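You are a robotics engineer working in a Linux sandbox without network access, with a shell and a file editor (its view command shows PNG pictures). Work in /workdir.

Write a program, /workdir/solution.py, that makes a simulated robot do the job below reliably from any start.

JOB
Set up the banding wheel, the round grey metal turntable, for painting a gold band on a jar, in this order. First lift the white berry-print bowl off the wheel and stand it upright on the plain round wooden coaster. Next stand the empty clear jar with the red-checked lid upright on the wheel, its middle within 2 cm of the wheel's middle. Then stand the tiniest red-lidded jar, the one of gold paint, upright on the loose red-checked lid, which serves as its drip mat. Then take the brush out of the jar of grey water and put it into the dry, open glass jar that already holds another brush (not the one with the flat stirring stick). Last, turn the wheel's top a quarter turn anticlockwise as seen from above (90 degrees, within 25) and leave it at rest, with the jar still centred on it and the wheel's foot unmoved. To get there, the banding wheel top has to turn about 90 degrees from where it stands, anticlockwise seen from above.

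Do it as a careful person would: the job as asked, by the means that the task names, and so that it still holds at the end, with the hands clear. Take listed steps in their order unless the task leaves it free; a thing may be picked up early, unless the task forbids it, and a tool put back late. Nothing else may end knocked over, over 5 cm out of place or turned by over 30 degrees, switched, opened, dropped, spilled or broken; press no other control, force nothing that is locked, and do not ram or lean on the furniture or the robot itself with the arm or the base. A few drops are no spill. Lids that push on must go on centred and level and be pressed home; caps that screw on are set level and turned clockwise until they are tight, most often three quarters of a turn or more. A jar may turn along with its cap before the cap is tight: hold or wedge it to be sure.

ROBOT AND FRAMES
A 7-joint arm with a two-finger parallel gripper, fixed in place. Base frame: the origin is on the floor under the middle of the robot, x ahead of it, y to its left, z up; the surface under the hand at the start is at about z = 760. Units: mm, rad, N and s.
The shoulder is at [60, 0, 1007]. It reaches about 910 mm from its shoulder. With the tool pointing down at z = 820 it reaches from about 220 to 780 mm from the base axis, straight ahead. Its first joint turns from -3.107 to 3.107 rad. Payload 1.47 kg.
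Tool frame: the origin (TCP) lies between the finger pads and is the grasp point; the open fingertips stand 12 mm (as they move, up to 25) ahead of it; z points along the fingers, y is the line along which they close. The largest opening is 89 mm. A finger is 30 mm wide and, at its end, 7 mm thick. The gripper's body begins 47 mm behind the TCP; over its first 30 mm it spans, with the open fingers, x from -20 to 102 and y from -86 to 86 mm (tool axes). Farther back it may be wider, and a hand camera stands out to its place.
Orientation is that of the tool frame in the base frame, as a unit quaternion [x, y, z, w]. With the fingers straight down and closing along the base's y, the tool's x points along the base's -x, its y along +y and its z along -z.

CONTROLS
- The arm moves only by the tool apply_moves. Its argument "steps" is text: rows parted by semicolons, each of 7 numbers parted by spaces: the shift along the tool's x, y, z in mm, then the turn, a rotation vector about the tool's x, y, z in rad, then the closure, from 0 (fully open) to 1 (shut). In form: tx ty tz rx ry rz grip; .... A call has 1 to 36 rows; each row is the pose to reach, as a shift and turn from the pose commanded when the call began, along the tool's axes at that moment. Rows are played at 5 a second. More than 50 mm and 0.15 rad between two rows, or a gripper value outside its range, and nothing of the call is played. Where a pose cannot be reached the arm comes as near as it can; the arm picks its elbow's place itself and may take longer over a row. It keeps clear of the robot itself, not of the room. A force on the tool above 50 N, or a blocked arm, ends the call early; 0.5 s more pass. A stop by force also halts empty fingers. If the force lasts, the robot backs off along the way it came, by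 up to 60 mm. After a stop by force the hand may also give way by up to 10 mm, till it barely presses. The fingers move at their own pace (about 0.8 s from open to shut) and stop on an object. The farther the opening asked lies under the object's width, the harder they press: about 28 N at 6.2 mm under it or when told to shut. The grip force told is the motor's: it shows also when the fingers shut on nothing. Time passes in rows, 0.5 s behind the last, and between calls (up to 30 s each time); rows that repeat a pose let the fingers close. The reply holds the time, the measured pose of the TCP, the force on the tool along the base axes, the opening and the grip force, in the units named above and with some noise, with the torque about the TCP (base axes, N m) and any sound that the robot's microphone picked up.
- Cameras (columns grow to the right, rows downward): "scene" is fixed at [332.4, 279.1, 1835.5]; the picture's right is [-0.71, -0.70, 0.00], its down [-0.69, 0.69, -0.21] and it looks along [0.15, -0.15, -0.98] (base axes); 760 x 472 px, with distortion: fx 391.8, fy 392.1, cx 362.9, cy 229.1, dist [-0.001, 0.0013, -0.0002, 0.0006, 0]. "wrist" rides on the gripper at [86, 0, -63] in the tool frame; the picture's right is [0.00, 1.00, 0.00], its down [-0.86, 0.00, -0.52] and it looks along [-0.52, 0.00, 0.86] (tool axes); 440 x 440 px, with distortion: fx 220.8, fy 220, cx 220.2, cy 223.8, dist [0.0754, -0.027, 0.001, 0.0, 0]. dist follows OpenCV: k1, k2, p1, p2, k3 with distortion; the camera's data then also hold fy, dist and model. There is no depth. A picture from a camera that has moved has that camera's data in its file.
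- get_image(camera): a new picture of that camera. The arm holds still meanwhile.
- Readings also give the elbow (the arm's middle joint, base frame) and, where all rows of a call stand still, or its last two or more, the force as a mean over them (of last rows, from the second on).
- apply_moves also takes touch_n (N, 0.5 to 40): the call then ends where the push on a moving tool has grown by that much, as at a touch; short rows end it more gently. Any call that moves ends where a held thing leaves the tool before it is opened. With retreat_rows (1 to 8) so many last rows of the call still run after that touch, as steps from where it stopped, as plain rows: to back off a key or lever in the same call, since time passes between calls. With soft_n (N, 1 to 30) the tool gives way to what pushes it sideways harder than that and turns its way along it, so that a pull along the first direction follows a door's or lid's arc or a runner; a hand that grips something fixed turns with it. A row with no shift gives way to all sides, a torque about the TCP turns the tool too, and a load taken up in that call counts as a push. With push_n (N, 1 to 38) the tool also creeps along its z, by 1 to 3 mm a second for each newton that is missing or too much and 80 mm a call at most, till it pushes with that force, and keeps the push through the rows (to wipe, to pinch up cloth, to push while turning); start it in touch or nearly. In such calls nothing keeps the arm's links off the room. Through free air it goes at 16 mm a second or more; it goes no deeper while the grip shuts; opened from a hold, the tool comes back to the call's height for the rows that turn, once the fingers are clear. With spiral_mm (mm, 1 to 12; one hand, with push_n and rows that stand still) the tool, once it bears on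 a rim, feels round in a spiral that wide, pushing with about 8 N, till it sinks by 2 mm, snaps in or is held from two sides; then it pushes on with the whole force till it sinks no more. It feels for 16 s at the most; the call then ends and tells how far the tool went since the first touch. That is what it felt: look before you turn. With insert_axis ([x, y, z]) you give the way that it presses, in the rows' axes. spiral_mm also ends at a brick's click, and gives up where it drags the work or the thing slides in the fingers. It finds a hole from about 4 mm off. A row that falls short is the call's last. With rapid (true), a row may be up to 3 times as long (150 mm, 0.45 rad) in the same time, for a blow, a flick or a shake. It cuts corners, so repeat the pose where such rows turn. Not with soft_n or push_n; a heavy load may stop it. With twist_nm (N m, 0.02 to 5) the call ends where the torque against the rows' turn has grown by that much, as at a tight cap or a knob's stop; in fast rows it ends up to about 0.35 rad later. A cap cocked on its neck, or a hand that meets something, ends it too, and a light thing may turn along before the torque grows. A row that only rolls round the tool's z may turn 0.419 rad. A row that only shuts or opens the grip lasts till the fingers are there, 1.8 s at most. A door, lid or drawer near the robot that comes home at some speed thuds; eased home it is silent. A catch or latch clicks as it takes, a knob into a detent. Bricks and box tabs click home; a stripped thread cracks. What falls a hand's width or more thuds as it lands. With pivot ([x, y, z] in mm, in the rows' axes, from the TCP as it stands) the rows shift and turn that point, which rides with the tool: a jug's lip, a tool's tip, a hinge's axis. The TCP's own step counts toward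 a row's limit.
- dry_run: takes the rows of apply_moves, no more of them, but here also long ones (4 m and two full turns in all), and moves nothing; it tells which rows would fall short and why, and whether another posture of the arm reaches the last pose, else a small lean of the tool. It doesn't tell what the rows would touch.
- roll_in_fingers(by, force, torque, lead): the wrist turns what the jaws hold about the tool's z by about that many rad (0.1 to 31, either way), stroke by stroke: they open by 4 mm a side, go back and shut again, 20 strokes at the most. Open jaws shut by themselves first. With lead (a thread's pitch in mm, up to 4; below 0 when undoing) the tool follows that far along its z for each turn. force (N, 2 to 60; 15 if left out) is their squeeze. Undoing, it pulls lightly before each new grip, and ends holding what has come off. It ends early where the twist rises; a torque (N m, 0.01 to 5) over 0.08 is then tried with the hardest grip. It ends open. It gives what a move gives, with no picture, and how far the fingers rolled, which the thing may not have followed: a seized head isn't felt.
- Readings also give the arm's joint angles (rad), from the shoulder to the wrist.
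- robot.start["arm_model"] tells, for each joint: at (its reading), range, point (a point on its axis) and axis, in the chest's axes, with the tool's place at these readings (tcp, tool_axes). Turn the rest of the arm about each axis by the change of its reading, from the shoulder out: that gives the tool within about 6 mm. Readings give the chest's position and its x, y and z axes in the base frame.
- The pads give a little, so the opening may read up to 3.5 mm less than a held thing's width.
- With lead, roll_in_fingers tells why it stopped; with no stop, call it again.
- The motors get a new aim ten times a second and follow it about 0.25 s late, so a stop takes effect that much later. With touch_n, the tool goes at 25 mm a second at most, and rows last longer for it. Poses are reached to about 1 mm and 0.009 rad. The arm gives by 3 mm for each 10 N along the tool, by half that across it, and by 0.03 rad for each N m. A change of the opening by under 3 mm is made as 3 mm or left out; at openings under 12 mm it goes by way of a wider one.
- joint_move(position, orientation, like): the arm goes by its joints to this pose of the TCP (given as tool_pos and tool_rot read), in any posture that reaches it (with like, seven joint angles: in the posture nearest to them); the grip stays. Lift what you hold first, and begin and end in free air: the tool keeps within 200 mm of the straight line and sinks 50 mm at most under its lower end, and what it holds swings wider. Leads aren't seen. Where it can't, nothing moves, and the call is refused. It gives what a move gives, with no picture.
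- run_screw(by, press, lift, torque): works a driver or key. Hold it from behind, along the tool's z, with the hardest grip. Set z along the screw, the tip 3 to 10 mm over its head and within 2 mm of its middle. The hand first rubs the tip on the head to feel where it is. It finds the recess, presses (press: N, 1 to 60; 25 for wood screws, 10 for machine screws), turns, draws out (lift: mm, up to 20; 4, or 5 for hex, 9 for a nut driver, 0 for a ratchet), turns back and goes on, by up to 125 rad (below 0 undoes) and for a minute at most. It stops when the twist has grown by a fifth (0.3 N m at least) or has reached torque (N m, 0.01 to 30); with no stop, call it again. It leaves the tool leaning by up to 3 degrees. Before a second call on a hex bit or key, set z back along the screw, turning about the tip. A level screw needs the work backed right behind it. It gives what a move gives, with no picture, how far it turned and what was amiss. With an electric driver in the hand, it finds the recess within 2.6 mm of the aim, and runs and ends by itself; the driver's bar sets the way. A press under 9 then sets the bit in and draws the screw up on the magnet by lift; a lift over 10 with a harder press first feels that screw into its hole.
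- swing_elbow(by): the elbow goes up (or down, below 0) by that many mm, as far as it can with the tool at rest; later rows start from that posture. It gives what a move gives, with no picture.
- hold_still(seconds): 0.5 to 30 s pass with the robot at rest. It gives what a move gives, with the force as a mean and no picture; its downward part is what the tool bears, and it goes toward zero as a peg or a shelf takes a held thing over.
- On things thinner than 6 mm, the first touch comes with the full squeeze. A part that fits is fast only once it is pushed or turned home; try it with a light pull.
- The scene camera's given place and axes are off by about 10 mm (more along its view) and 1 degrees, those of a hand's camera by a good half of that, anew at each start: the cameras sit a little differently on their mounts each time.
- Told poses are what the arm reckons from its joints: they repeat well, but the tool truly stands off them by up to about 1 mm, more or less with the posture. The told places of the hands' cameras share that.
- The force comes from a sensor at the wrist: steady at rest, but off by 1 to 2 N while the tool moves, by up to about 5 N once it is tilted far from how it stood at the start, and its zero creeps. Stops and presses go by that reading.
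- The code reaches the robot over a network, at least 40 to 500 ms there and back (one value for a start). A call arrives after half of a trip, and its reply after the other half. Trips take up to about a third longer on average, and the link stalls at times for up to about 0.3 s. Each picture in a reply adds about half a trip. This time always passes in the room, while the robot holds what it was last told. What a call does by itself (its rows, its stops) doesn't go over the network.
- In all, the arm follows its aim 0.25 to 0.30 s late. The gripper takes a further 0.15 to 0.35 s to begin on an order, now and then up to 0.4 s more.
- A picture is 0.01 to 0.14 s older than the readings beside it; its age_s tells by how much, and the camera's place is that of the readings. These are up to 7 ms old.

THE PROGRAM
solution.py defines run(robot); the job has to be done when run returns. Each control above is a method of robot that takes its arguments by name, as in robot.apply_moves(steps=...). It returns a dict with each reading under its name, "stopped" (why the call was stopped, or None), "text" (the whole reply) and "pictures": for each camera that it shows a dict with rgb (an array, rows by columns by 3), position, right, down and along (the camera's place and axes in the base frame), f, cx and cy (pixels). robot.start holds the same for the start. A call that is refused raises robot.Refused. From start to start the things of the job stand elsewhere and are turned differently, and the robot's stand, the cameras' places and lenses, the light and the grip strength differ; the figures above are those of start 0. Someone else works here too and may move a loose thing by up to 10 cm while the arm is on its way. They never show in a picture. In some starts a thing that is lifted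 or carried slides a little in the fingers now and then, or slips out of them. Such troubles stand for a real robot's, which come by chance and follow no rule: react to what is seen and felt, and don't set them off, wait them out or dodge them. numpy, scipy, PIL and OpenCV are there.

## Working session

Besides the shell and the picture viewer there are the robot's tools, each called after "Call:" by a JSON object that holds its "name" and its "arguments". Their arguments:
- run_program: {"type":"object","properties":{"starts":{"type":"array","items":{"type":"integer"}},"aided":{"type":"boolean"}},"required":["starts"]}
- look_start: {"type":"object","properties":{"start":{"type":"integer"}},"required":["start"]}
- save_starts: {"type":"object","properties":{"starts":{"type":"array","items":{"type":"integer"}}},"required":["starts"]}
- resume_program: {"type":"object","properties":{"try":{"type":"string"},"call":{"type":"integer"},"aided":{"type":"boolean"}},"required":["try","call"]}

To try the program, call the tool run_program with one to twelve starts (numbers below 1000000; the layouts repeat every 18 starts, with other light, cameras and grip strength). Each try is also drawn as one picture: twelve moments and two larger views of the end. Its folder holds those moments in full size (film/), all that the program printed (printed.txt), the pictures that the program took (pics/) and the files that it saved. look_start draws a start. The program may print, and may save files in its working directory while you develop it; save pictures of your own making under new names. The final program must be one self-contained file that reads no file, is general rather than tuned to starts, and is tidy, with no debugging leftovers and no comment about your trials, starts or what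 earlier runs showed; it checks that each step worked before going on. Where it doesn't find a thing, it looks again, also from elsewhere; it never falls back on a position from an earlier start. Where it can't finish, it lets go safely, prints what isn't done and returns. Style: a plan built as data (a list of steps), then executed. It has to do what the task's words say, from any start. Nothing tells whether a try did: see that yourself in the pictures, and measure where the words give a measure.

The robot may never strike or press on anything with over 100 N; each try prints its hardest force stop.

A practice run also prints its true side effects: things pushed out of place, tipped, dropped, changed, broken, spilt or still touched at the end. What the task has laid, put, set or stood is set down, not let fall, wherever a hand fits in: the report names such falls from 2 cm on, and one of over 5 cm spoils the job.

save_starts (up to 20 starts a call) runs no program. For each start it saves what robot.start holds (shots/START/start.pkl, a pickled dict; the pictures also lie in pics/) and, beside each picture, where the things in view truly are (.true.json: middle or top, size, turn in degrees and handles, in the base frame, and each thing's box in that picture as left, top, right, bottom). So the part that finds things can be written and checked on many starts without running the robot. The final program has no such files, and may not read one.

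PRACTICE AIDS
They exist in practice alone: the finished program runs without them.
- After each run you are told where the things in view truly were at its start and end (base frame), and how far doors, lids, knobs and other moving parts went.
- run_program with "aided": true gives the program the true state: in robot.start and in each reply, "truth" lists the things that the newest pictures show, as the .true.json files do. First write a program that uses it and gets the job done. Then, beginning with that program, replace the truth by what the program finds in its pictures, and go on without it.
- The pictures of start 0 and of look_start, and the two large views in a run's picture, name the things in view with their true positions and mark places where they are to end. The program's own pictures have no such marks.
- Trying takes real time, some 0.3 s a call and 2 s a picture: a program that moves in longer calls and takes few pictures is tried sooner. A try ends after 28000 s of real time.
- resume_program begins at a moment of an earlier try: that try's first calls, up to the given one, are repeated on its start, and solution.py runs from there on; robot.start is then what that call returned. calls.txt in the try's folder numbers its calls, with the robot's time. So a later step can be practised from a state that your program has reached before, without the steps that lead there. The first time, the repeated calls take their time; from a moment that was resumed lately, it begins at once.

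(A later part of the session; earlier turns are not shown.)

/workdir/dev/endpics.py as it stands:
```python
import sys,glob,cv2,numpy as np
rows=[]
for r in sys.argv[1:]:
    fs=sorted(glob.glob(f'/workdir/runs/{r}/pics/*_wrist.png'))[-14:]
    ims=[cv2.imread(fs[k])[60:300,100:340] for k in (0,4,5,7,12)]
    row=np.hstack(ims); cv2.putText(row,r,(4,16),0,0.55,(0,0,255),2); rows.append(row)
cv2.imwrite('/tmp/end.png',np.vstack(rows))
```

Call:
{"name": "run_program", "arguments": {"starts": [62,63,64,65,66,67,68,69,70,71,76,79]}}

```text
start 62: the program ran to its end; ended at 390 s after 190 calls; force stops 0; side effects: none; picture: runs/023_start62/film.png
truly, at the start (base frame, mm): finished berry bowl middle [582.0, 408.0, 860.0], turned 178.0 degrees; plain coaster middle [423.0, 531.0, 767.0], turned 133.0 degrees; empty jar middle [756.0, -149.0, 806.0], turned -90.0 degrees; banding wheel top [580.0, 420.0, 830.0], turned -90.0 degrees; small paint jar middle [666.0, -207.0, 791.0], turned -90.0 degrees; spare lid middle [378.0, 198.0, 765.0], turned 41.0 degrees; 25 mm flat brush middle [855.0, 29.0, 869.0], turned -53.0 degrees; brush jar middle [908.0, -105.0, 805.0], turned -73.0 degrees; banding wheel top middle [580.0, 420.0, 823.0], turned to -0.0 degrees (shut 0.0, open 360.0); banding wheel middle [580.0, 420.0, 785.0], turned -90.0 degrees; flat paper bag middle [715.0, 172.0, 766.0], turned -90.0 degrees; flat paper bag middle [718.0, 166.0, 762.0], turned -90.0 degrees
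truly, at the end (base frame, mm): finished berry bowl middle [424.0, 531.0, 804.0], turned -165.0 degrees; plain coaster middle [423.0, 531.0, 767.0], turned 133.0 degrees; empty jar middle [580.0, 421.0, 866.0], turned 52.0 degrees; small paint jar middle [379.0, 197.0, 793.0], turned -39.0 degrees; spare lid middle [378.0, 198.0, 765.0], turned 41.0 degrees; 25 mm flat brush middle [890.0, -118.0, 876.0], turned -134.0 degrees; brush jar middle [908.0, -105.0, 805.0], turned -73.0 degrees; banding wheel top middle [580.0, 420.0, 823.0], turned to 89.8 degrees (shut 0.0, open 360.0); empty jar lid middle [580.0, 421.0, 900.0], turned 52.0 degrees; small paint jar lid middle [379.0, 197.0, 812.0], turned -39.0 degrees; flat paper bag middle [715.0, 172.0, 766.0], turned -90.0 degrees; flat paper bag middle [718.0, 166.0, 762.0], turned -90.0 degrees; glue jar lid middle [702.0, -73.0, 851.0], turned -90.0 degrees; cotton wad middle [589.0, -76.0, 774.0]; rinse water jar middle [845.0, 43.0, 823.0], turned -65.0 degrees; glue jar middle [702.0, -73.0, 811.0], turned -90.0 degrees
truly, parts that move: banding wheel top turns from 0 (shut) to 360 (open) degrees: -0 at the start, -1.1 to 90.6 on the way, 89.8 at the end
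done: stand the bowl on the coaster
done: note how the bare wheel stands
done: stand the empty jar on the middle of the wheel
done: stand the paint jar on the loose lid
done: move the brush into the dry brush jar
done: turn the wheel a quarter turn anticlockwise

start 63: the program ran to its end; ended at 305 s after 185 calls; force stops 0; side effects: none; picture: runs/023_start63/film.png
truly, at the start (base frame, mm): finished berry bowl middle [580.0, 470.0, 860.0], turned -90.0 degrees; plain coaster middle [299.0, 245.0, 767.0], turned 83.0 degrees; empty jar middle [756.0, -99.0, 806.0], turned -90.0 degrees; banding wheel top [580.0, 470.0, 830.0], turned -90.0 degrees; small paint jar middle [666.0, -157.0, 791.0], turned -90.0 degrees; spare lid middle [466.0, 209.0, 765.0], turned -134.0 degrees; 25 mm flat brush middle [855.0, 79.0, 869.0], turned -53.0 degrees; brush jar middle [908.0, -55.0, 805.0], turned -73.0 degrees; banding wheel top middle [580.0, 470.0, 823.0], turned to 0.0 degrees (shut 0.0, open 360.0); banding wheel middle [580.0, 470.0, 785.0], turned -90.0 degrees
truly, at the end (base frame, mm): finished berry bowl middle [297.0, 244.0, 804.0], turned -86.0 degrees; plain coaster middle [299.0, 245.0, 767.0], turned 83.0 degrees; empty jar middle [579.0, 471.0, 866.0], turned 52.0 degrees; small paint jar middle [466.0, 208.0, 793.0], turned -49.0 degrees; spare lid middle [466.0, 209.0, 765.0], turned -134.0 degrees; 25 mm flat brush middle [890.0, -72.0, 876.0], turned -136.0 degrees; brush jar middle [908.0, -55.0, 805.0], turned -73.0 degrees; banding wheel top middle [580.0, 470.0, 823.0], turned to 91.9 degrees (shut 0.0, open 360.0); empty jar lid middle [579.0, 471.0, 900.0], turned 52.0 degrees; small paint jar lid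 middle [466.0, 208.0, 812.0], turned -49.0 degrees; banding wheel middle [580.0, 470.0, 785.0], turned -90.0 degrees; flat paper bag middle [715.0, 222.0, 766.0], turned -90.0 degrees; flat paper bag middle [718.0, 216.0, 762.0], turned -90.0 degrees; glue jar lid middle [702.0, -23.0, 851.0], turned -90.0 degrees; cotton wad middle [589.0, -26.0, 774.0]; rinse water jar middle [845.0, 93.0, 823.0], turned -65.0 degrees
truly, parts that move: banding wheel top turns from 0 (shut) to 360 (open) degrees: 0 at the start, 0 to 93.4 on the way, 91.9 at the end
done: stand the bowl on the coaster
done: note how the bare wheel stands
done: stand the empty jar on the middle of the wheel
done: stand the paint jar on the loose lid
done: move the brush into the dry brush jar
done: turn the wheel a quarter turn anticlockwise

start 64: the program ran to its end; ended at 336 s after 185 calls; force stops 0; side effects: none; picture: runs/023_start64/film.png
truly, at the start (base frame, mm): finished berry bowl middle [580.0, 470.0, 860.0], turned -90.0 degrees; plain coaster middle [247.0, 505.0, 767.0], turned 18.0 degrees; empty jar middle [756.0, -99.0, 806.0], turned -90.0 degrees; banding wheel top [580.0, 470.0, 830.0], turned -90.0 degrees; small paint jar middle [666.0, -157.0, 791.0], turned -90.0 degrees; spare lid middle [295.0, 246.0, 765.0], turned 18.0 degrees; 25 mm flat brush middle [855.0, 79.0, 869.0], turned -53.0 degrees; brush jar middle [908.0, -55.0, 805.0], turned -73.0 degrees; banding wheel top middle [580.0, 470.0, 823.0], turned to 0.0 degrees (shut 0.0, open 360.0); berry print dish middle [397.0, -151.0, 781.0], turned -90.0 degrees; woven mat middle [420.0, -161.0, 764.0], turned -94.0 degrees; twist of napkin middle [516.0, -151.0, 770.0],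 turned -90.0 degrees; crumpled plastic film middle [548.0, -123.0, 777.0], its own corners [[492.0, -8.0, 768.0], [514.0, -229.0, 770.0], [611.0, -242.0, 770.0], [564.0, -52.0, 768.0]], 97% lying open; cotton wad middle [589.0, -26.0, 774.0]; cotton wad middle [606.0, -48.0, 786.0]; cotton pad middle [613.0, -83.0, 778.0]
truly, at the end (base frame, mm): finished berry bowl middle [248.0, 505.0, 804.0], turned -67.0 degrees; plain coaster middle [247.0, 505.0, 767.0], turned 18.0 degrees; empty jar middle [580.0, 473.0, 866.0], turned 48.0 degrees; small paint jar middle [296.0, 246.0, 793.0], turned -29.0 degrees; spare lid middle [295.0, 246.0, 765.0], turned 18.0 degrees; 25 mm flat brush middle [890.0, -72.0, 876.0], turned -136.0 degrees; brush jar middle [908.0, -55.0, 805.0], turned -73.0 degrees; banding wheel top middle [580.0, 470.0, 823.0], turned to 90.1 degrees (shut 0.0, open 360.0); empty jar lid middle [580.0, 473.0, 900.0], turned 48.0 degrees; banding wheel middle [580.0, 470.0, 785.0], turned -90.0 degrees; flat paper bag middle [715.0, 222.0, 766.0], turned -90.0 degrees; flat paper bag middle [718.0, 216.0, 762.0], turned -90.0 degrees; small paint jar lid middle [296.0, 246.0, 812.0], turned -29.0 degrees; glue jar lid middle [702.0, -23.0, 851.0], turned -90.0 degrees; cotton wad middle [589.0, -26.0, 774.0]; rinse water jar middle [845.0, 93.0, 823.0], turned -65.0 degrees
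truly, parts that move: banding wheel top turns from 0 (shut) to 360 (open) degrees: 0 at the start, -2.8 to 90.8 on the way, 90.1 at the end
done: stand the bowl on the coaster
done: note how the bare wheel stands
done: stand the empty jar on the middle of the wheel
done: stand the paint jar on the loose lid
done: move the brush into the dry brush jar
done: turn the wheel a quarter turn anticlockwise

start 65: the program ran to its end; ended at 330 s after 186 calls; force stops 0; side effects: none; picture: runs/023_start65/film.png
truly, at the start (base frame, mm): finished berry bowl middle [580.0, 420.0, 860.0], turned -90.0 degrees; plain coaster middle [406.0, 287.0, 767.0], turned 4.0 degrees; empty jar middle [756.0, -149.0, 806.0], turned -90.0 degrees; banding wheel top [580.0, 420.0, 830.0], turned -90.0 degrees; small paint jar middle [666.0, -207.0, 791.0], turned -90.0 degrees; spare lid middle [332.0, 123.0, 765.0], turned 71.0 degrees; 25 mm flat brush middle [855.0, 29.0, 869.0], turned -53.0 degrees; brush jar middle [908.0, -105.0, 805.0], turned -73.0 degrees; banding wheel top middle [580.0, 420.0, 823.0], turned to 0.0 degrees (shut 0.0, open 360.0); berry print dish middle [397.0, -201.0, 781.0], turned -90.0 degrees; woven mat middle [420.0, -211.0, 764.0], turned -94.0 degrees; crumpled plastic film middle [548.0, -173.0, 777.0], its own corners [[492.0, -58.0, 768.0], [514.0, -279.0, 770.0], [611.0, -292.0, 770.0], [564.0, -102.0, 768.0]], 97% lying open; twist of napkin middle [516.0, -201.0, 770.0], turned -90.0 degrees; cotton wad middle [606.0, -98.0, 786.0]; cotton wad middle [589.0, -76.0, 774.0]; glue jar lid middle [702.0, -73.0, 851.0], turned -90.0 degrees
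truly, at the end (base frame, mm): finished berry bowl middle [406.0, 288.0, 804.0], turned -119.0 degrees; empty jar middle [580.0, 421.0, 866.0], turned 48.0 degrees; spare lid middle [332.0, 123.0, 765.0], turned 71.0 degrees; 25 mm flat brush middle [891.0, -122.0, 876.0], turned -134.0 degrees; brush jar middle [908.0, -105.0, 805.0], turned -73.0 degrees; banding wheel top middle [580.0, 420.0, 823.0], turned to 91.3 degrees (shut 0.0, open 360.0); empty jar lid middle [580.0, 421.0, 900.0], turned 48.0 degrees; banding wheel middle [580.0, 420.0, 785.0], turned -90.0 degrees; flat paper bag middle [715.0, 172.0, 766.0], turned -90.0 degrees; flat paper bag middle [718.0, 166.0, 762.0], turned -90.0 degrees; small paint jar lid middle [333.0, 123.0, 812.0], turned -137.0 degrees; glue jar lid middle [702.0, -73.0, 851.0], turned -90.0 degrees; cotton wad middle [589.0, -76.0, 774.0]; rinse water jar middle [845.0, 43.0, 823.0], turned -65.0 degrees; glue jar middle [702.0, -73.0, 811.0], turned -90.0 degrees; cotton wad middle [606.0, -98.0, 786.0]
truly, parts that move: banding wheel top turns from 0 (shut) to 360 (open) degrees: 0 at the start, 0 to 92.7 on the way, 91.3 at the end
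done: stand the bowl on the coaster
done: note how the bare wheel stands
done: stand the empty jar on the middle of the wheel
done: stand the paint jar on the loose lid
done: move the brush into the dry brush jar
done: turn the wheel a quarter turn anticlockwise

start 66: the program ran to its end; ended at 314 s after 186 calls; force stops 0; side effects: none; picture: runs/023_start66/film.png
truly, at the start (base frame, mm): finished berry bowl middle [580.0, 420.0, 860.0], turned -90.0 degrees; plain coaster middle [355.0, 559.0, 767.0], turned 100.0 degrees; empty jar middle [756.0, -149.0, 806.0], turned -90.0 degrees; banding wheel top [580.0, 420.0, 830.0], turned -90.0 degrees; small paint jar middle [666.0, -207.0, 791.0], turned -90.0 degrees; spare lid middle [442.0, 184.0, 765.0], turned 146.0 degrees; 25 mm flat brush middle [855.0, 29.0, 869.0], turned -53.0 degrees; brush jar middle [908.0, -105.0, 805.0], turned -73.0 degrees; banding wheel top middle [580.0, 420.0, 823.0], turned to 0.0 degrees (shut 0.0, open 360.0)
truly, at the end (base frame, mm): finished berry bowl middle [355.0, 558.0, 804.0], turned -66.0 degrees; plain coaster middle [355.0, 559.0, 767.0], turned 100.0 degrees; empty jar middle [579.0, 422.0, 866.0], turned 50.0 degrees; small paint jar middle [442.0, 182.0, 793.0], turned 14.0 degrees; spare lid middle [442.0, 184.0, 765.0], turned 146.0 degrees; 25 mm flat brush middle [892.0, -123.0, 876.0], turned -135.0 degrees; brush jar middle [908.0, -105.0, 805.0], turned -73.0 degrees; banding wheel top middle [580.0, 420.0, 823.0], turned to 89.4 degrees (shut 0.0, open 360.0); empty jar lid middle [579.0, 422.0, 900.0], turned 50.0 degrees; small paint jar lid middle [442.0, 182.0, 812.0], turned 14.0 degrees; flat paper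 bag middle [715.0, 172.0, 766.0], turned -90.0 degrees; flat paper bag middle [718.0, 166.0, 762.0], turned -90.0 degrees; glue jar lid middle [702.0, -73.0, 851.0], turned -90.0 degrees; cotton wad middle [589.0, -76.0, 774.0]; rinse water jar middle [845.0, 43.0, 823.0], turned -65.0 degrees; glue jar middle [702.0, -73.0, 811.0], turned -90.0 degrees
truly, parts that move: banding wheel top turns from 0 (shut) to 360 (open) degrees: 0 at the start, 0 to 90.4 on the way, 89.4 at the end
done: stand the bowl on the coaster
done: note how the bare wheel stands
done: stand the empty jar on the middle of the wheel
done: stand the paint jar on the loose lid
done: move the brush into the dry brush jar
done: turn the wheel a quarter turn anticlockwise

start 67: the program ran to its end; ended at 328 s after 185 calls; force stops 0; side effects: none; picture: runs/023_start67/film.png
truly, at the start (base frame, mm): finished berry bowl middle [580.0, 470.0, 860.0], turned -90.0 degrees; plain coaster middle [318.0, 340.0, 767.0], turned -116.0 degrees; empty jar middle [756.0, -99.0, 806.0], turned -90.0 degrees; banding wheel top [580.0, 470.0, 830.0], turned -90.0 degrees; small paint jar middle [666.0, -157.0, 791.0], turned -90.0 degrees; spare lid middle [362.0, 189.0, 765.0], turned -173.0 degrees; 25 mm flat brush middle [855.0, 79.0, 869.0], turned -53.0 degrees; brush jar middle [908.0, -55.0, 805.0], turned -73.0 degrees; banding wheel top middle [580.0, 470.0, 823.0], turned to 0.0 degrees (shut 0.0, open 360.0); berry print dish middle [397.0, -151.0, 781.0], turned -90.0 degrees; woven mat middle [420.0, -161.0, 764.0], turned -94.0 degrees; twist of napkin middle [516.0, -151.0, 770.0], turned -90.0 degrees; crumpled plastic film middle [548.0, -123.0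, 777.0], its own corners [[492.0, -8.0, 768.0], [514.0, -229.0, 770.0], [611.0, -242.0, 770.0], [564.0, -52.0, 768.0]], 97% lying open; cotton wad middle [606.0, -48.0, 786.0]; cotton pad middle [613.0, -83.0, 778.0]; small paint jar lid middle [666.0, -157.0, 811.0], turned -90.0 degrees
truly, at the end (base frame, mm): finished berry bowl middle [318.0, 341.0, 804.0], turned -80.0 degrees; plain coaster middle [318.0, 340.0, 767.0], turned -116.0 degrees; empty jar middle [579.0, 471.0, 866.0], turned 53.0 degrees; spare lid middle [362.0, 189.0, 765.0], turned -173.0 degrees; 25 mm flat brush middle [889.0, -67.0, 876.0], turned -136.0 degrees; brush jar middle [908.0, -55.0, 805.0], turned -73.0 degrees; banding wheel top middle [580.0, 470.0, 823.0], turned to 92.4 degrees (shut 0.0, open 360.0); empty jar lid middle [579.0, 471.0, 900.0], turned 53.0 degrees; small paint jar lid middle [362.0, 189.0, 812.0], turned -43.0 degrees; banding wheel middle [580.0, 470.0, 785.0], turned -90.0 degrees; flat paper bag middle [715.0, 222.0, 766.0], turned -90.0 degrees; flat paper bag middle [718.0, 216.0, 762.0], turned -90.0 degrees; glue jar lid middle [702.0, -23.0, 851.0], turned -90.0 degrees; cotton wad middle [589.0, -26.0, 774.0]; rinse water jar middle [845.0, 93.0, 823.0], turned -65.0 degrees; glue jar middle [702.0, -23.0, 811.0], turned -90.0 degrees
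truly, parts that move: banding wheel top turns from 0 (shut) to 360 (open) degrees: 0 at the start, -0.5 to 93.1 on the way, 92.4 at the end
done: stand the bowl on the coaster
done: note how the bare wheel stands
done: stand the empty jar on the middle of the wheel
done: stand the paint jar on the loose lid
done: move the brush into the dry brush jar
done: turn the wheel a quarter turn anticlockwise

start 68: the program ran to its end; ended at 303 s after 185 calls; force stops 0; side effects: none; picture: runs/023_start68/film.png
truly, at the start (base frame, mm): finished berry bowl middle [580.0, 470.0, 860.0], turned -90.0 degrees; plain coaster middle [300.0, 311.0, 767.0], turned 85.0 degrees; empty jar middle [756.0, -99.0, 806.0], turned -90.0 degrees; banding wheel top [580.0, 470.0, 830.0], turned -90.0 degrees; small paint jar middle [666.0, -157.0, 791.0], turned -90.0 degrees; spare lid middle [341.0, 132.0, 765.0], turned -103.0 degrees; 25 mm flat brush middle [855.0, 79.0, 869.0], turned -53.0 degrees; brush jar middle [908.0, -55.0, 805.0], turned -73.0 degrees; banding wheel top middle [580.0, 470.0, 823.0], turned to 0.0 degrees (shut 0.0, open 360.0); banding wheel middle [580.0, 470.0, 785.0], turned -90.0 degrees; flat paper bag middle [715.0, 222.0, 766.0], turned -90.0 degrees; flat paper bag middle [718.0, 216.0, 762.0], turned -90.0 degrees
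truly, at the end (base frame, mm): finished berry bowl middle [299.0, 311.0, 804.0], turned -80.0 degrees; plain coaster middle [300.0, 311.0, 767.0], turned 85.0 degrees; empty jar middle [579.0, 472.0, 866.0], turned 52.0 degrees; small paint jar middle [341.0, 131.0, 793.0], turned -50.0 degrees; spare lid middle [341.0, 132.0, 765.0], turned -103.0 degrees; 25 mm flat brush middle [890.0, -71.0, 876.0], turned -136.0 degrees; brush jar middle [908.0, -55.0, 805.0], turned -73.0 degrees; banding wheel top middle [580.0, 470.0, 823.0], turned to 91.8 degrees (shut 0.0, open 360.0); empty jar lid middle [579.0, 472.0, 900.0], turned 52.0 degrees; banding wheel middle [580.0, 470.0, 785.0], turned -90.0 degrees; flat paper bag middle [715.0, 222.0, 766.0], turned -90.0 degrees; flat paper bag middle [718.0, 216.0, 762.0], turned -90.0 degrees; small paint jar lid middle [341.0, 131.0, 812.0], turned -50.0 degrees; glue jar lid middle [702.0, -23.0, 851.0], turned -90.0 degrees; rinse water jar middle [845.0, 93.0, 823.0], turned -65.0 degrees; glue jar middle [702.0, -23.0, 811.0], turned -90.0 degrees
truly, parts that move: banding wheel top turns from 0 (shut) to 360 (open) degrees: 0 at the start, -0.4 to 93 on the way, 91.8 at the end
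done: stand the bowl on the coaster
done: note how the bare wheel stands
done: stand the empty jar on the middle of the wheel
done: stand the paint jar on the loose lid
done: move the brush into the dry brush jar
done: turn the wheel a quarter turn anticlockwise

start 69: the program ran to its end; ended at 390 s after 185 calls; force stops 0; side effects: none; picture: runs/023_start69/film.png
truly, at the start (base frame, mm): finished berry bowl middle [580.0, 420.0, 860.0], turned -90.0 degrees; plain coaster middle [377.0, 540.0, 767.0], turned 86.0 degrees; empty jar middle [756.0, -149.0, 806.0], turned -90.0 degrees; banding wheel top [580.0, 420.0, 830.0], turned -90.0 degrees; small paint jar middle [666.0, -207.0, 791.0], turned -90.0 degrees; spare lid middle [499.0, 189.0, 765.0], turned -75.0 degrees; 25 mm flat brush middle [855.0, 29.0, 869.0], turned -53.0 degrees; brush jar middle [908.0, -105.0, 805.0], turned -73.0 degrees; banding wheel top middle [580.0, 420.0, 823.0], turned to 0.0 degrees (shut 0.0, open 360.0)
truly, at the end (base frame, mm): finished berry bowl middle [377.0, 540.0, 804.0], turned -69.0 degrees; plain coaster middle [377.0, 540.0, 767.0], turned 86.0 degrees; empty jar middle [579.0, 421.0, 866.0], turned 49.0 degrees; small paint jar middle [498.0, 190.0, 793.0], turned 12.0 degrees; spare lid middle [499.0, 189.0, 765.0], turned -75.0 degrees; 25 mm flat brush middle [889.0, -119.0, 876.0], turned -139.0 degrees; brush jar middle [908.0, -105.0, 805.0], turned -73.0 degrees; banding wheel top middle [580.0, 420.0, 823.0], turned to 91.5 degrees (shut 0.0, open 360.0); empty jar lid middle [579.0, 421.0, 900.0], turned 49.0 degrees; small paint jar lid middle [498.0, 190.0, 812.0], turned 12.0 degrees; flat paper bag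 middle [715.0, 172.0, 766.0], turned -90.0 degrees; flat paper bag middle [718.0, 166.0, 762.0], turned -90.0 degrees; glue jar lid middle [702.0, -73.0, 851.0], turned -90.0 degrees; cotton wad middle [589.0, -76.0, 774.0]; rinse water jar middle [845.0, 43.0, 823.0], turned -65.0 degrees; glue jar middle [702.0, -73.0, 811.0], turned -90.0 degrees
truly, parts that move: banding wheel top turns from 0 (shut) to 360 (open) degrees: 0 at the start, 0 to 92.3 on the way, 91.5 at the end
done: stand the bowl on the coaster
done: note how the bare wheel stands
done: stand the empty jar on the middle of the wheel
done: stand the paint jar on the loose lid
done: move the brush into the dry brush jar
done: turn the wheel a quarter turn anticlockwise

start 70: the program ran to its end; ended at 304 s after 186 calls; force stops 0; side effects: none; picture: runs/023_start70/film.png
truly, at the start (base frame, mm): finished berry bowl middle [580.0, 420.0, 860.0], turned -90.0 degrees; plain coaster middle [290.0, 482.0, 767.0], turned -6.0 degrees; empty jar middle [756.0, -149.0, 806.0], turned -90.0 degrees; banding wheel top [580.0, 420.0, 830.0], turned -90.0 degrees; small paint jar middle [666.0, -207.0, 791.0], turned -90.0 degrees; spare lid middle [326.0, 157.0, 765.0], turned -94.0 degrees; 25 mm flat brush middle [855.0, 29.0, 869.0], turned -53.0 degrees; brush jar middle [908.0, -105.0, 805.0], turned -73.0 degrees; banding wheel top middle [580.0, 420.0, 823.0], turned to 0.0 degrees (shut 0.0, open 360.0); cotton wad middle [589.0, -76.0, 774.0]; cotton wad middle [606.0, -98.0, 786.0]; glue jar lid middle [702.0, -73.0, 851.0], turned -90.0 degrees; berry print dish middle [397.0, -201.0, 781.0], turned -90.0 degrees
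truly, at the end (base frame, mm): finished berry bowl middle [291.0, 480.0, 804.0], turned -65.0 degrees; plain coaster middle [290.0, 482.0, 767.0], turned -6.0 degrees; empty jar middle [580.0, 423.0, 866.0], turned 53.0 degrees; small paint jar middle [327.0, 156.0, 793.0], turned -41.0 degrees; spare lid middle [326.0, 157.0, 765.0], turned -94.0 degrees; 25 mm flat brush middle [891.0, -123.0, 876.0], turned -133.0 degrees; brush jar middle [908.0, -105.0, 805.0], turned -73.0 degrees; banding wheel top middle [580.0, 420.0, 823.0], turned to 91.6 degrees (shut 0.0, open 360.0); empty jar lid middle [580.0, 423.0, 900.0], turned 53.0 degrees; flat paper bag middle [715.0, 172.0, 766.0], turned -90.0 degrees; flat paper bag middle [718.0, 166.0, 762.0], turned -90.0 degrees; small paint jar lid middle [327.0, 156.0, 812.0], turned -41.0 degrees; glue jar lid middle [702.0, -73.0, 851.0], turned -90.0 degrees; cotton wad middle [589.0, -76.0, 774.0]; rinse water jar middle [845.0, 43.0, 823.0], turned -65.0 degrees; glue jar middle [702.0, -73.0, 811.0], turned -90.0 degrees
truly, parts that move: banding wheel top turns from 0 (shut) to 360 (open) degrees: 0 at the start, -1.1 to 92.7 on the way, 91.6 at the end
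done: stand the bowl on the coaster
done: note how the bare wheel stands
done: stand the empty jar on the middle of the wheel
done: stand the paint jar on the loose lid
done: move the brush into the dry brush jar
done: turn the wheel a quarter turn anticlockwise

start 71: the program ran to its end; ended at 306 s after 186 calls; force stops 0; side effects: none; picture: runs/023_start71/film.png
truly, at the start (base frame, mm): finished berry bowl middle [580.0, 370.0, 860.0], turned -90.0 degrees; plain coaster middle [430.0, 206.0, 767.0], turned 86.0 degrees; empty jar middle [756.0, -199.0, 806.0], turned -90.0 degrees; banding wheel top [580.0, 370.0, 830.0], turned -90.0 degrees; small paint jar middle [666.0, -257.0, 791.0], turned -90.0 degrees; spare lid middle [424.0, 79.0, 765.0], turned 79.0 degrees; 25 mm flat brush middle [855.0, -21.0, 869.0], turned -53.0 degrees; brush jar middle [908.0, -155.0, 805.0], turned -73.0 degrees; banding wheel top middle [580.0, 370.0, 823.0], turned to 0.0 degrees (shut 0.0, open 360.0); banding wheel middle [580.0, 370.0, 785.0], turned -90.0 degrees
truly, at the end (base frame, mm): finished berry bowl middle [431.0, 206.0, 804.0], turned -94.0 degrees; empty jar middle [580.0, 370.0, 866.0], turned 53.0 degrees; small paint jar middle [425.0, 78.0, 793.0], turned 5.0 degrees; spare lid middle [424.0, 79.0, 765.0], turned 79.0 degrees; 25 mm flat brush middle [890.0, -170.0, 876.0], turned -137.0 degrees; brush jar middle [908.0, -155.0, 805.0], turned -73.0 degrees; banding wheel top middle [580.0, 370.0, 823.0], turned to 92.2 degrees (shut 0.0, open 360.0); empty jar lid middle [580.0, 370.0, 900.0], turned 53.0 degrees; small paint jar lid middle [425.0, 78.0, 812.0], turned 5.0 degrees; flat paper bag middle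 [715.0, 122.0, 766.0], turned -90.0 degrees; flat paper bag middle [718.0, 116.0, 762.0], turned -90.0 degrees; glue jar lid middle [702.0, -123.0, 851.0], turned -90.0 degrees; cotton wad middle [589.0, -126.0, 774.0]; rinse water jar middle [845.0, -7.0, 823.0], turned -65.0 degrees; glue jar middle [702.0, -123.0, 811.0], turned -90.0 degrees; cotton wad middle [606.0, -147.0, 786.0]
truly, parts that move: banding wheel top turns from 0 (shut) to 360 (open) degrees: 0 at the start, 0 to 93.1 on the way, 92.2 at the end
done: stand the bowl on the coaster
done: note how the bare wheel stands
done: stand the empty jar on the middle of the wheel
done: stand the paint jar on the loose lid
done: move the brush into the dry brush jar
done: turn the wheel a quarter turn anticlockwise

start 76: the program ran to its end; ended at 301 s after 186 calls; force stops 0; side effects: none; picture: runs/023_start76/film.png
truly, at the start (base frame, mm): finished berry bowl middle [580.0, 370.0, 860.0], turned -90.0 degrees; plain coaster middle [361.0, 351.0, 767.0], turned 63.0 degrees; empty jar middle [756.0, -199.0, 806.0], turned -90.0 degrees; banding wheel top [580.0, 370.0, 830.0], turned -90.0 degrees; small paint jar middle [666.0, -257.0, 791.0], turned -90.0 degrees; spare lid middle [336.0, 54.0, 765.0], turned -19.0 degrees; 25 mm flat brush middle [855.0, -21.0, 869.0], turned -53.0 degrees; brush jar middle [908.0, -155.0, 805.0], turned -73.0 degrees; banding wheel top middle [580.0, 370.0, 823.0], turned to 0.0 degrees (shut 0.0, open 360.0); berry print dish middle [397.0, -251.0, 781.0], turned -90.0 degrees; woven mat middle [420.0, -261.0, 764.0], turned -94.0 degrees; twist of napkin middle [516.0, -251.0, 770.0], turned -90.0 degrees; crumpled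 plastic film middle [548.0, -223.0, 777.0], its own corners [[492.0, -108.0, 768.0], [514.0, -329.0, 770.0], [611.0, -342.0, 770.0], [564.0, -152.0, 768.0]], 97% lying open; cotton wad middle [606.0, -148.0, 786.0]; cotton pad middle [613.0, -183.0, 778.0]; cotton wad middle [589.0, -126.0, 774.0]
truly, at the end (base frame, mm): finished berry bowl middle [361.0, 350.0, 804.0], turned -77.0 degrees; plain coaster middle [361.0, 351.0, 767.0], turned 63.0 degrees; empty jar middle [582.0, 371.0, 866.0], turned 51.0 degrees; spare lid middle [336.0, 54.0, 765.0], turned -19.0 degrees; 25 mm flat brush middle [890.0, -171.0, 876.0], turned -138.0 degrees; brush jar middle [908.0, -155.0, 805.0], turned -73.0 degrees; banding wheel top middle [580.0, 370.0, 823.0], turned to 89.0 degrees (shut 0.0, open 360.0); empty jar lid middle [582.0, 371.0, 900.0], turned 51.0 degrees; flat paper bag middle [715.0, 122.0, 766.0], turned -90.0 degrees; flat paper bag middle [718.0, 116.0, 762.0], turned -90.0 degrees; glue jar lid middle [702.0, -123.0, 851.0], turned -90.0 degrees; cotton wad middle [589.0, -126.0, 774.0]; rinse water jar middle [845.0, -7.0, 823.0], turned -65.0 degrees; glue jar middle [702.0, -123.0, 811.0], turned -90.0 degrees; cotton wad middle [606.0, -148.0, 786.0]
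truly, parts that move: banding wheel top turns from 0 (shut) to 360 (open) degrees: 0 at the start, -1.9 to 89.9 on the way, 89 at the end
done: stand the bowl on the coaster
done: note how the bare wheel stands
done: stand the empty jar on the middle of the wheel
done: stand the paint jar on the loose lid
done: move the brush into the dry brush jar
done: turn the wheel a quarter turn anticlockwise

start 79: the program ran to its end; ended at 301 s after 189 calls; force stops 0; side effects: none; picture: runs/023_start79/film.png
truly, at the start (base frame, mm): finished berry bowl middle [580.0, 370.0, 860.0], turned -90.0 degrees; plain coaster middle [297.0, 61.0, 767.0], turned -76.0 degrees; empty jar middle [756.0, -199.0, 806.0], turned -90.0 degrees; banding wheel top [580.0, 370.0, 830.0], turned -90.0 degrees; small paint jar middle [666.0, -257.0, 791.0], turned -90.0 degrees; spare lid middle [380.0, 197.0, 765.0], turned -172.0 degrees; 25 mm flat brush middle [855.0, -21.0, 869.0], turned -53.0 degrees; brush jar middle [908.0, -155.0, 805.0], turned -73.0 degrees; banding wheel top middle [580.0, 370.0, 823.0], turned to 0.0 degrees (shut 0.0, open 360.0); cotton wad middle [589.0, -126.0, 774.0]; cotton wad middle [606.0, -148.0, 786.0]; glue jar lid middle [702.0, -123.0, 851.0], turned -90.0 degrees; berry print dish middle [397.0, -251.0, 781.0], turned -90.0 degrees; crumpled plastic film middle [548.0, -223.0, 777.0], its own corners [[492.0, -108.0, 768.0], [514.0, -329.0, 770.0], [611.0, -342.0, 770.0], [564.0, -152.0, 768.0]], 97% lying open; cotton pad middle [613.0, -183.0, 778.0]; twist of napkin middle [516.0, -251.0, 770.0], turned -90.0 degrees
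truly, at the end (base frame, mm): finished berry bowl middle [298.0, 61.0, 804.0], turned -172.0 degrees; empty jar middle [579.0, 372.0, 866.0], turned 55.0 degrees; small paint jar middle [380.0, 196.0, 793.0], turned -35.0 degrees; spare lid middle [380.0, 197.0, 765.0], turned -172.0 degrees; 25 mm flat brush middle [890.0, -170.0, 876.0], turned -137.0 degrees; brush jar middle [908.0, -155.0, 805.0], turned -73.0 degrees; banding wheel top middle [580.0, 370.0, 823.0], turned to 92.5 degrees (shut 0.0, open 360.0); empty jar lid middle [579.0, 372.0, 900.0], turned 55.0 degrees; small paint jar lid middle [380.0, 196.0, 812.0], turned -35.0 degrees; flat paper bag middle [715.0, 122.0, 766.0], turned -90.0 degrees; flat paper bag middle [718.0, 116.0, 762.0], turned -90.0 degrees; glue jar lid middle [702.0, -123.0, 851.0], turned -90.0 degrees; cotton wad middle [589.0, -126.0, 774.0]; rinse water jar middle [845.0, -7.0, 823.0], turned -65.0 degrees; glue jar middle [702.0, -123.0, 811.0], turned -90.0 degrees; cotton wad middle [606.0, -148.0, 786.0]
truly, parts that move: banding wheel top turns from 0 (shut) to 360 (open) degrees: 0 at the start, -1.1 to 93.2 on the way, 92.5 at the end
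done: stand the bowl on the coaster
done: note how the bare wheel stands
done: stand the empty jar on the middle of the wheel
done: stand the paint jar on the loose lid
done: move the brush into the dry brush jar
done: turn the wheel a quarter turn anticlockwise
```

```bash
cd /workdir && python3 dev/endpics.py 023_start76 && cmp solution.py runs/023_start76/solution.py && echo same && grep -n "#" solution.py | cut -c1-90 && tail -62 solution.py | head -20
```

```text
same
51:# ---- Pictures -----------------------------------------------------------------------
192:# ---- Finding round things ----------------------------------------------------------
338:# ---- Finding brushes, and the marks on the wheel -----------------------------------
445:# ---- Moving the hand ---------------------------------------------------------------
602:# ---- Keeping track of the table ----------------------------------------------------
731:# ---- Standing one thing on another -------------------------------------------------
864:# ---- Moving the brush --------------------------------------------------------------
866:BRUSH_HOLD = 181.0  # from the bristles' tip
998:# ---- Turning the wheel -------------------------------------------------------------
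1043:# ---- The plan ---------------------------------------------------------------------
# ---- The plan --------------------------------------------------------------------------------------------------------

@dataclass(frozen=True)
class Step:
    """A part of the job: do and holds are both called with the bench and the arguments."""
    text: str
    do: Callable
    holds: Callable
    arguments: tuple = ()


PLAN = [
    Step("stand the bowl on the coaster", stand_on, stands_on, ("bowl", "coaster")),
    Step("note how the bare wheel stands", note_marks, marks_noted),
    Step("stand the empty jar on the middle of the wheel", stand_on, stands_on, ("empty jar", "wheel")),
    Step("stand the paint jar on the loose lid", stand_on, stands_on, ("paint jar", "loose lid")),
    Step("move the brush into the dry brush jar", move_brush, brush_moved, ("water jar", "brush jar")),
    Step("turn the wheel a quarter turn anticlockwise", turn_wheel, wheel_turned, (rad(90),)),
]
TRIES = 5
```

View /tmp/end.png

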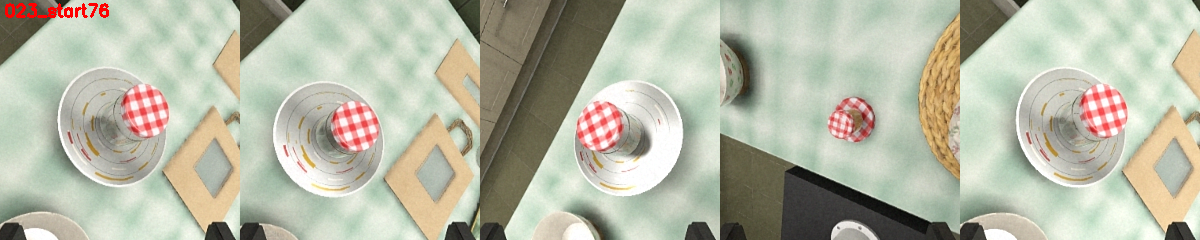

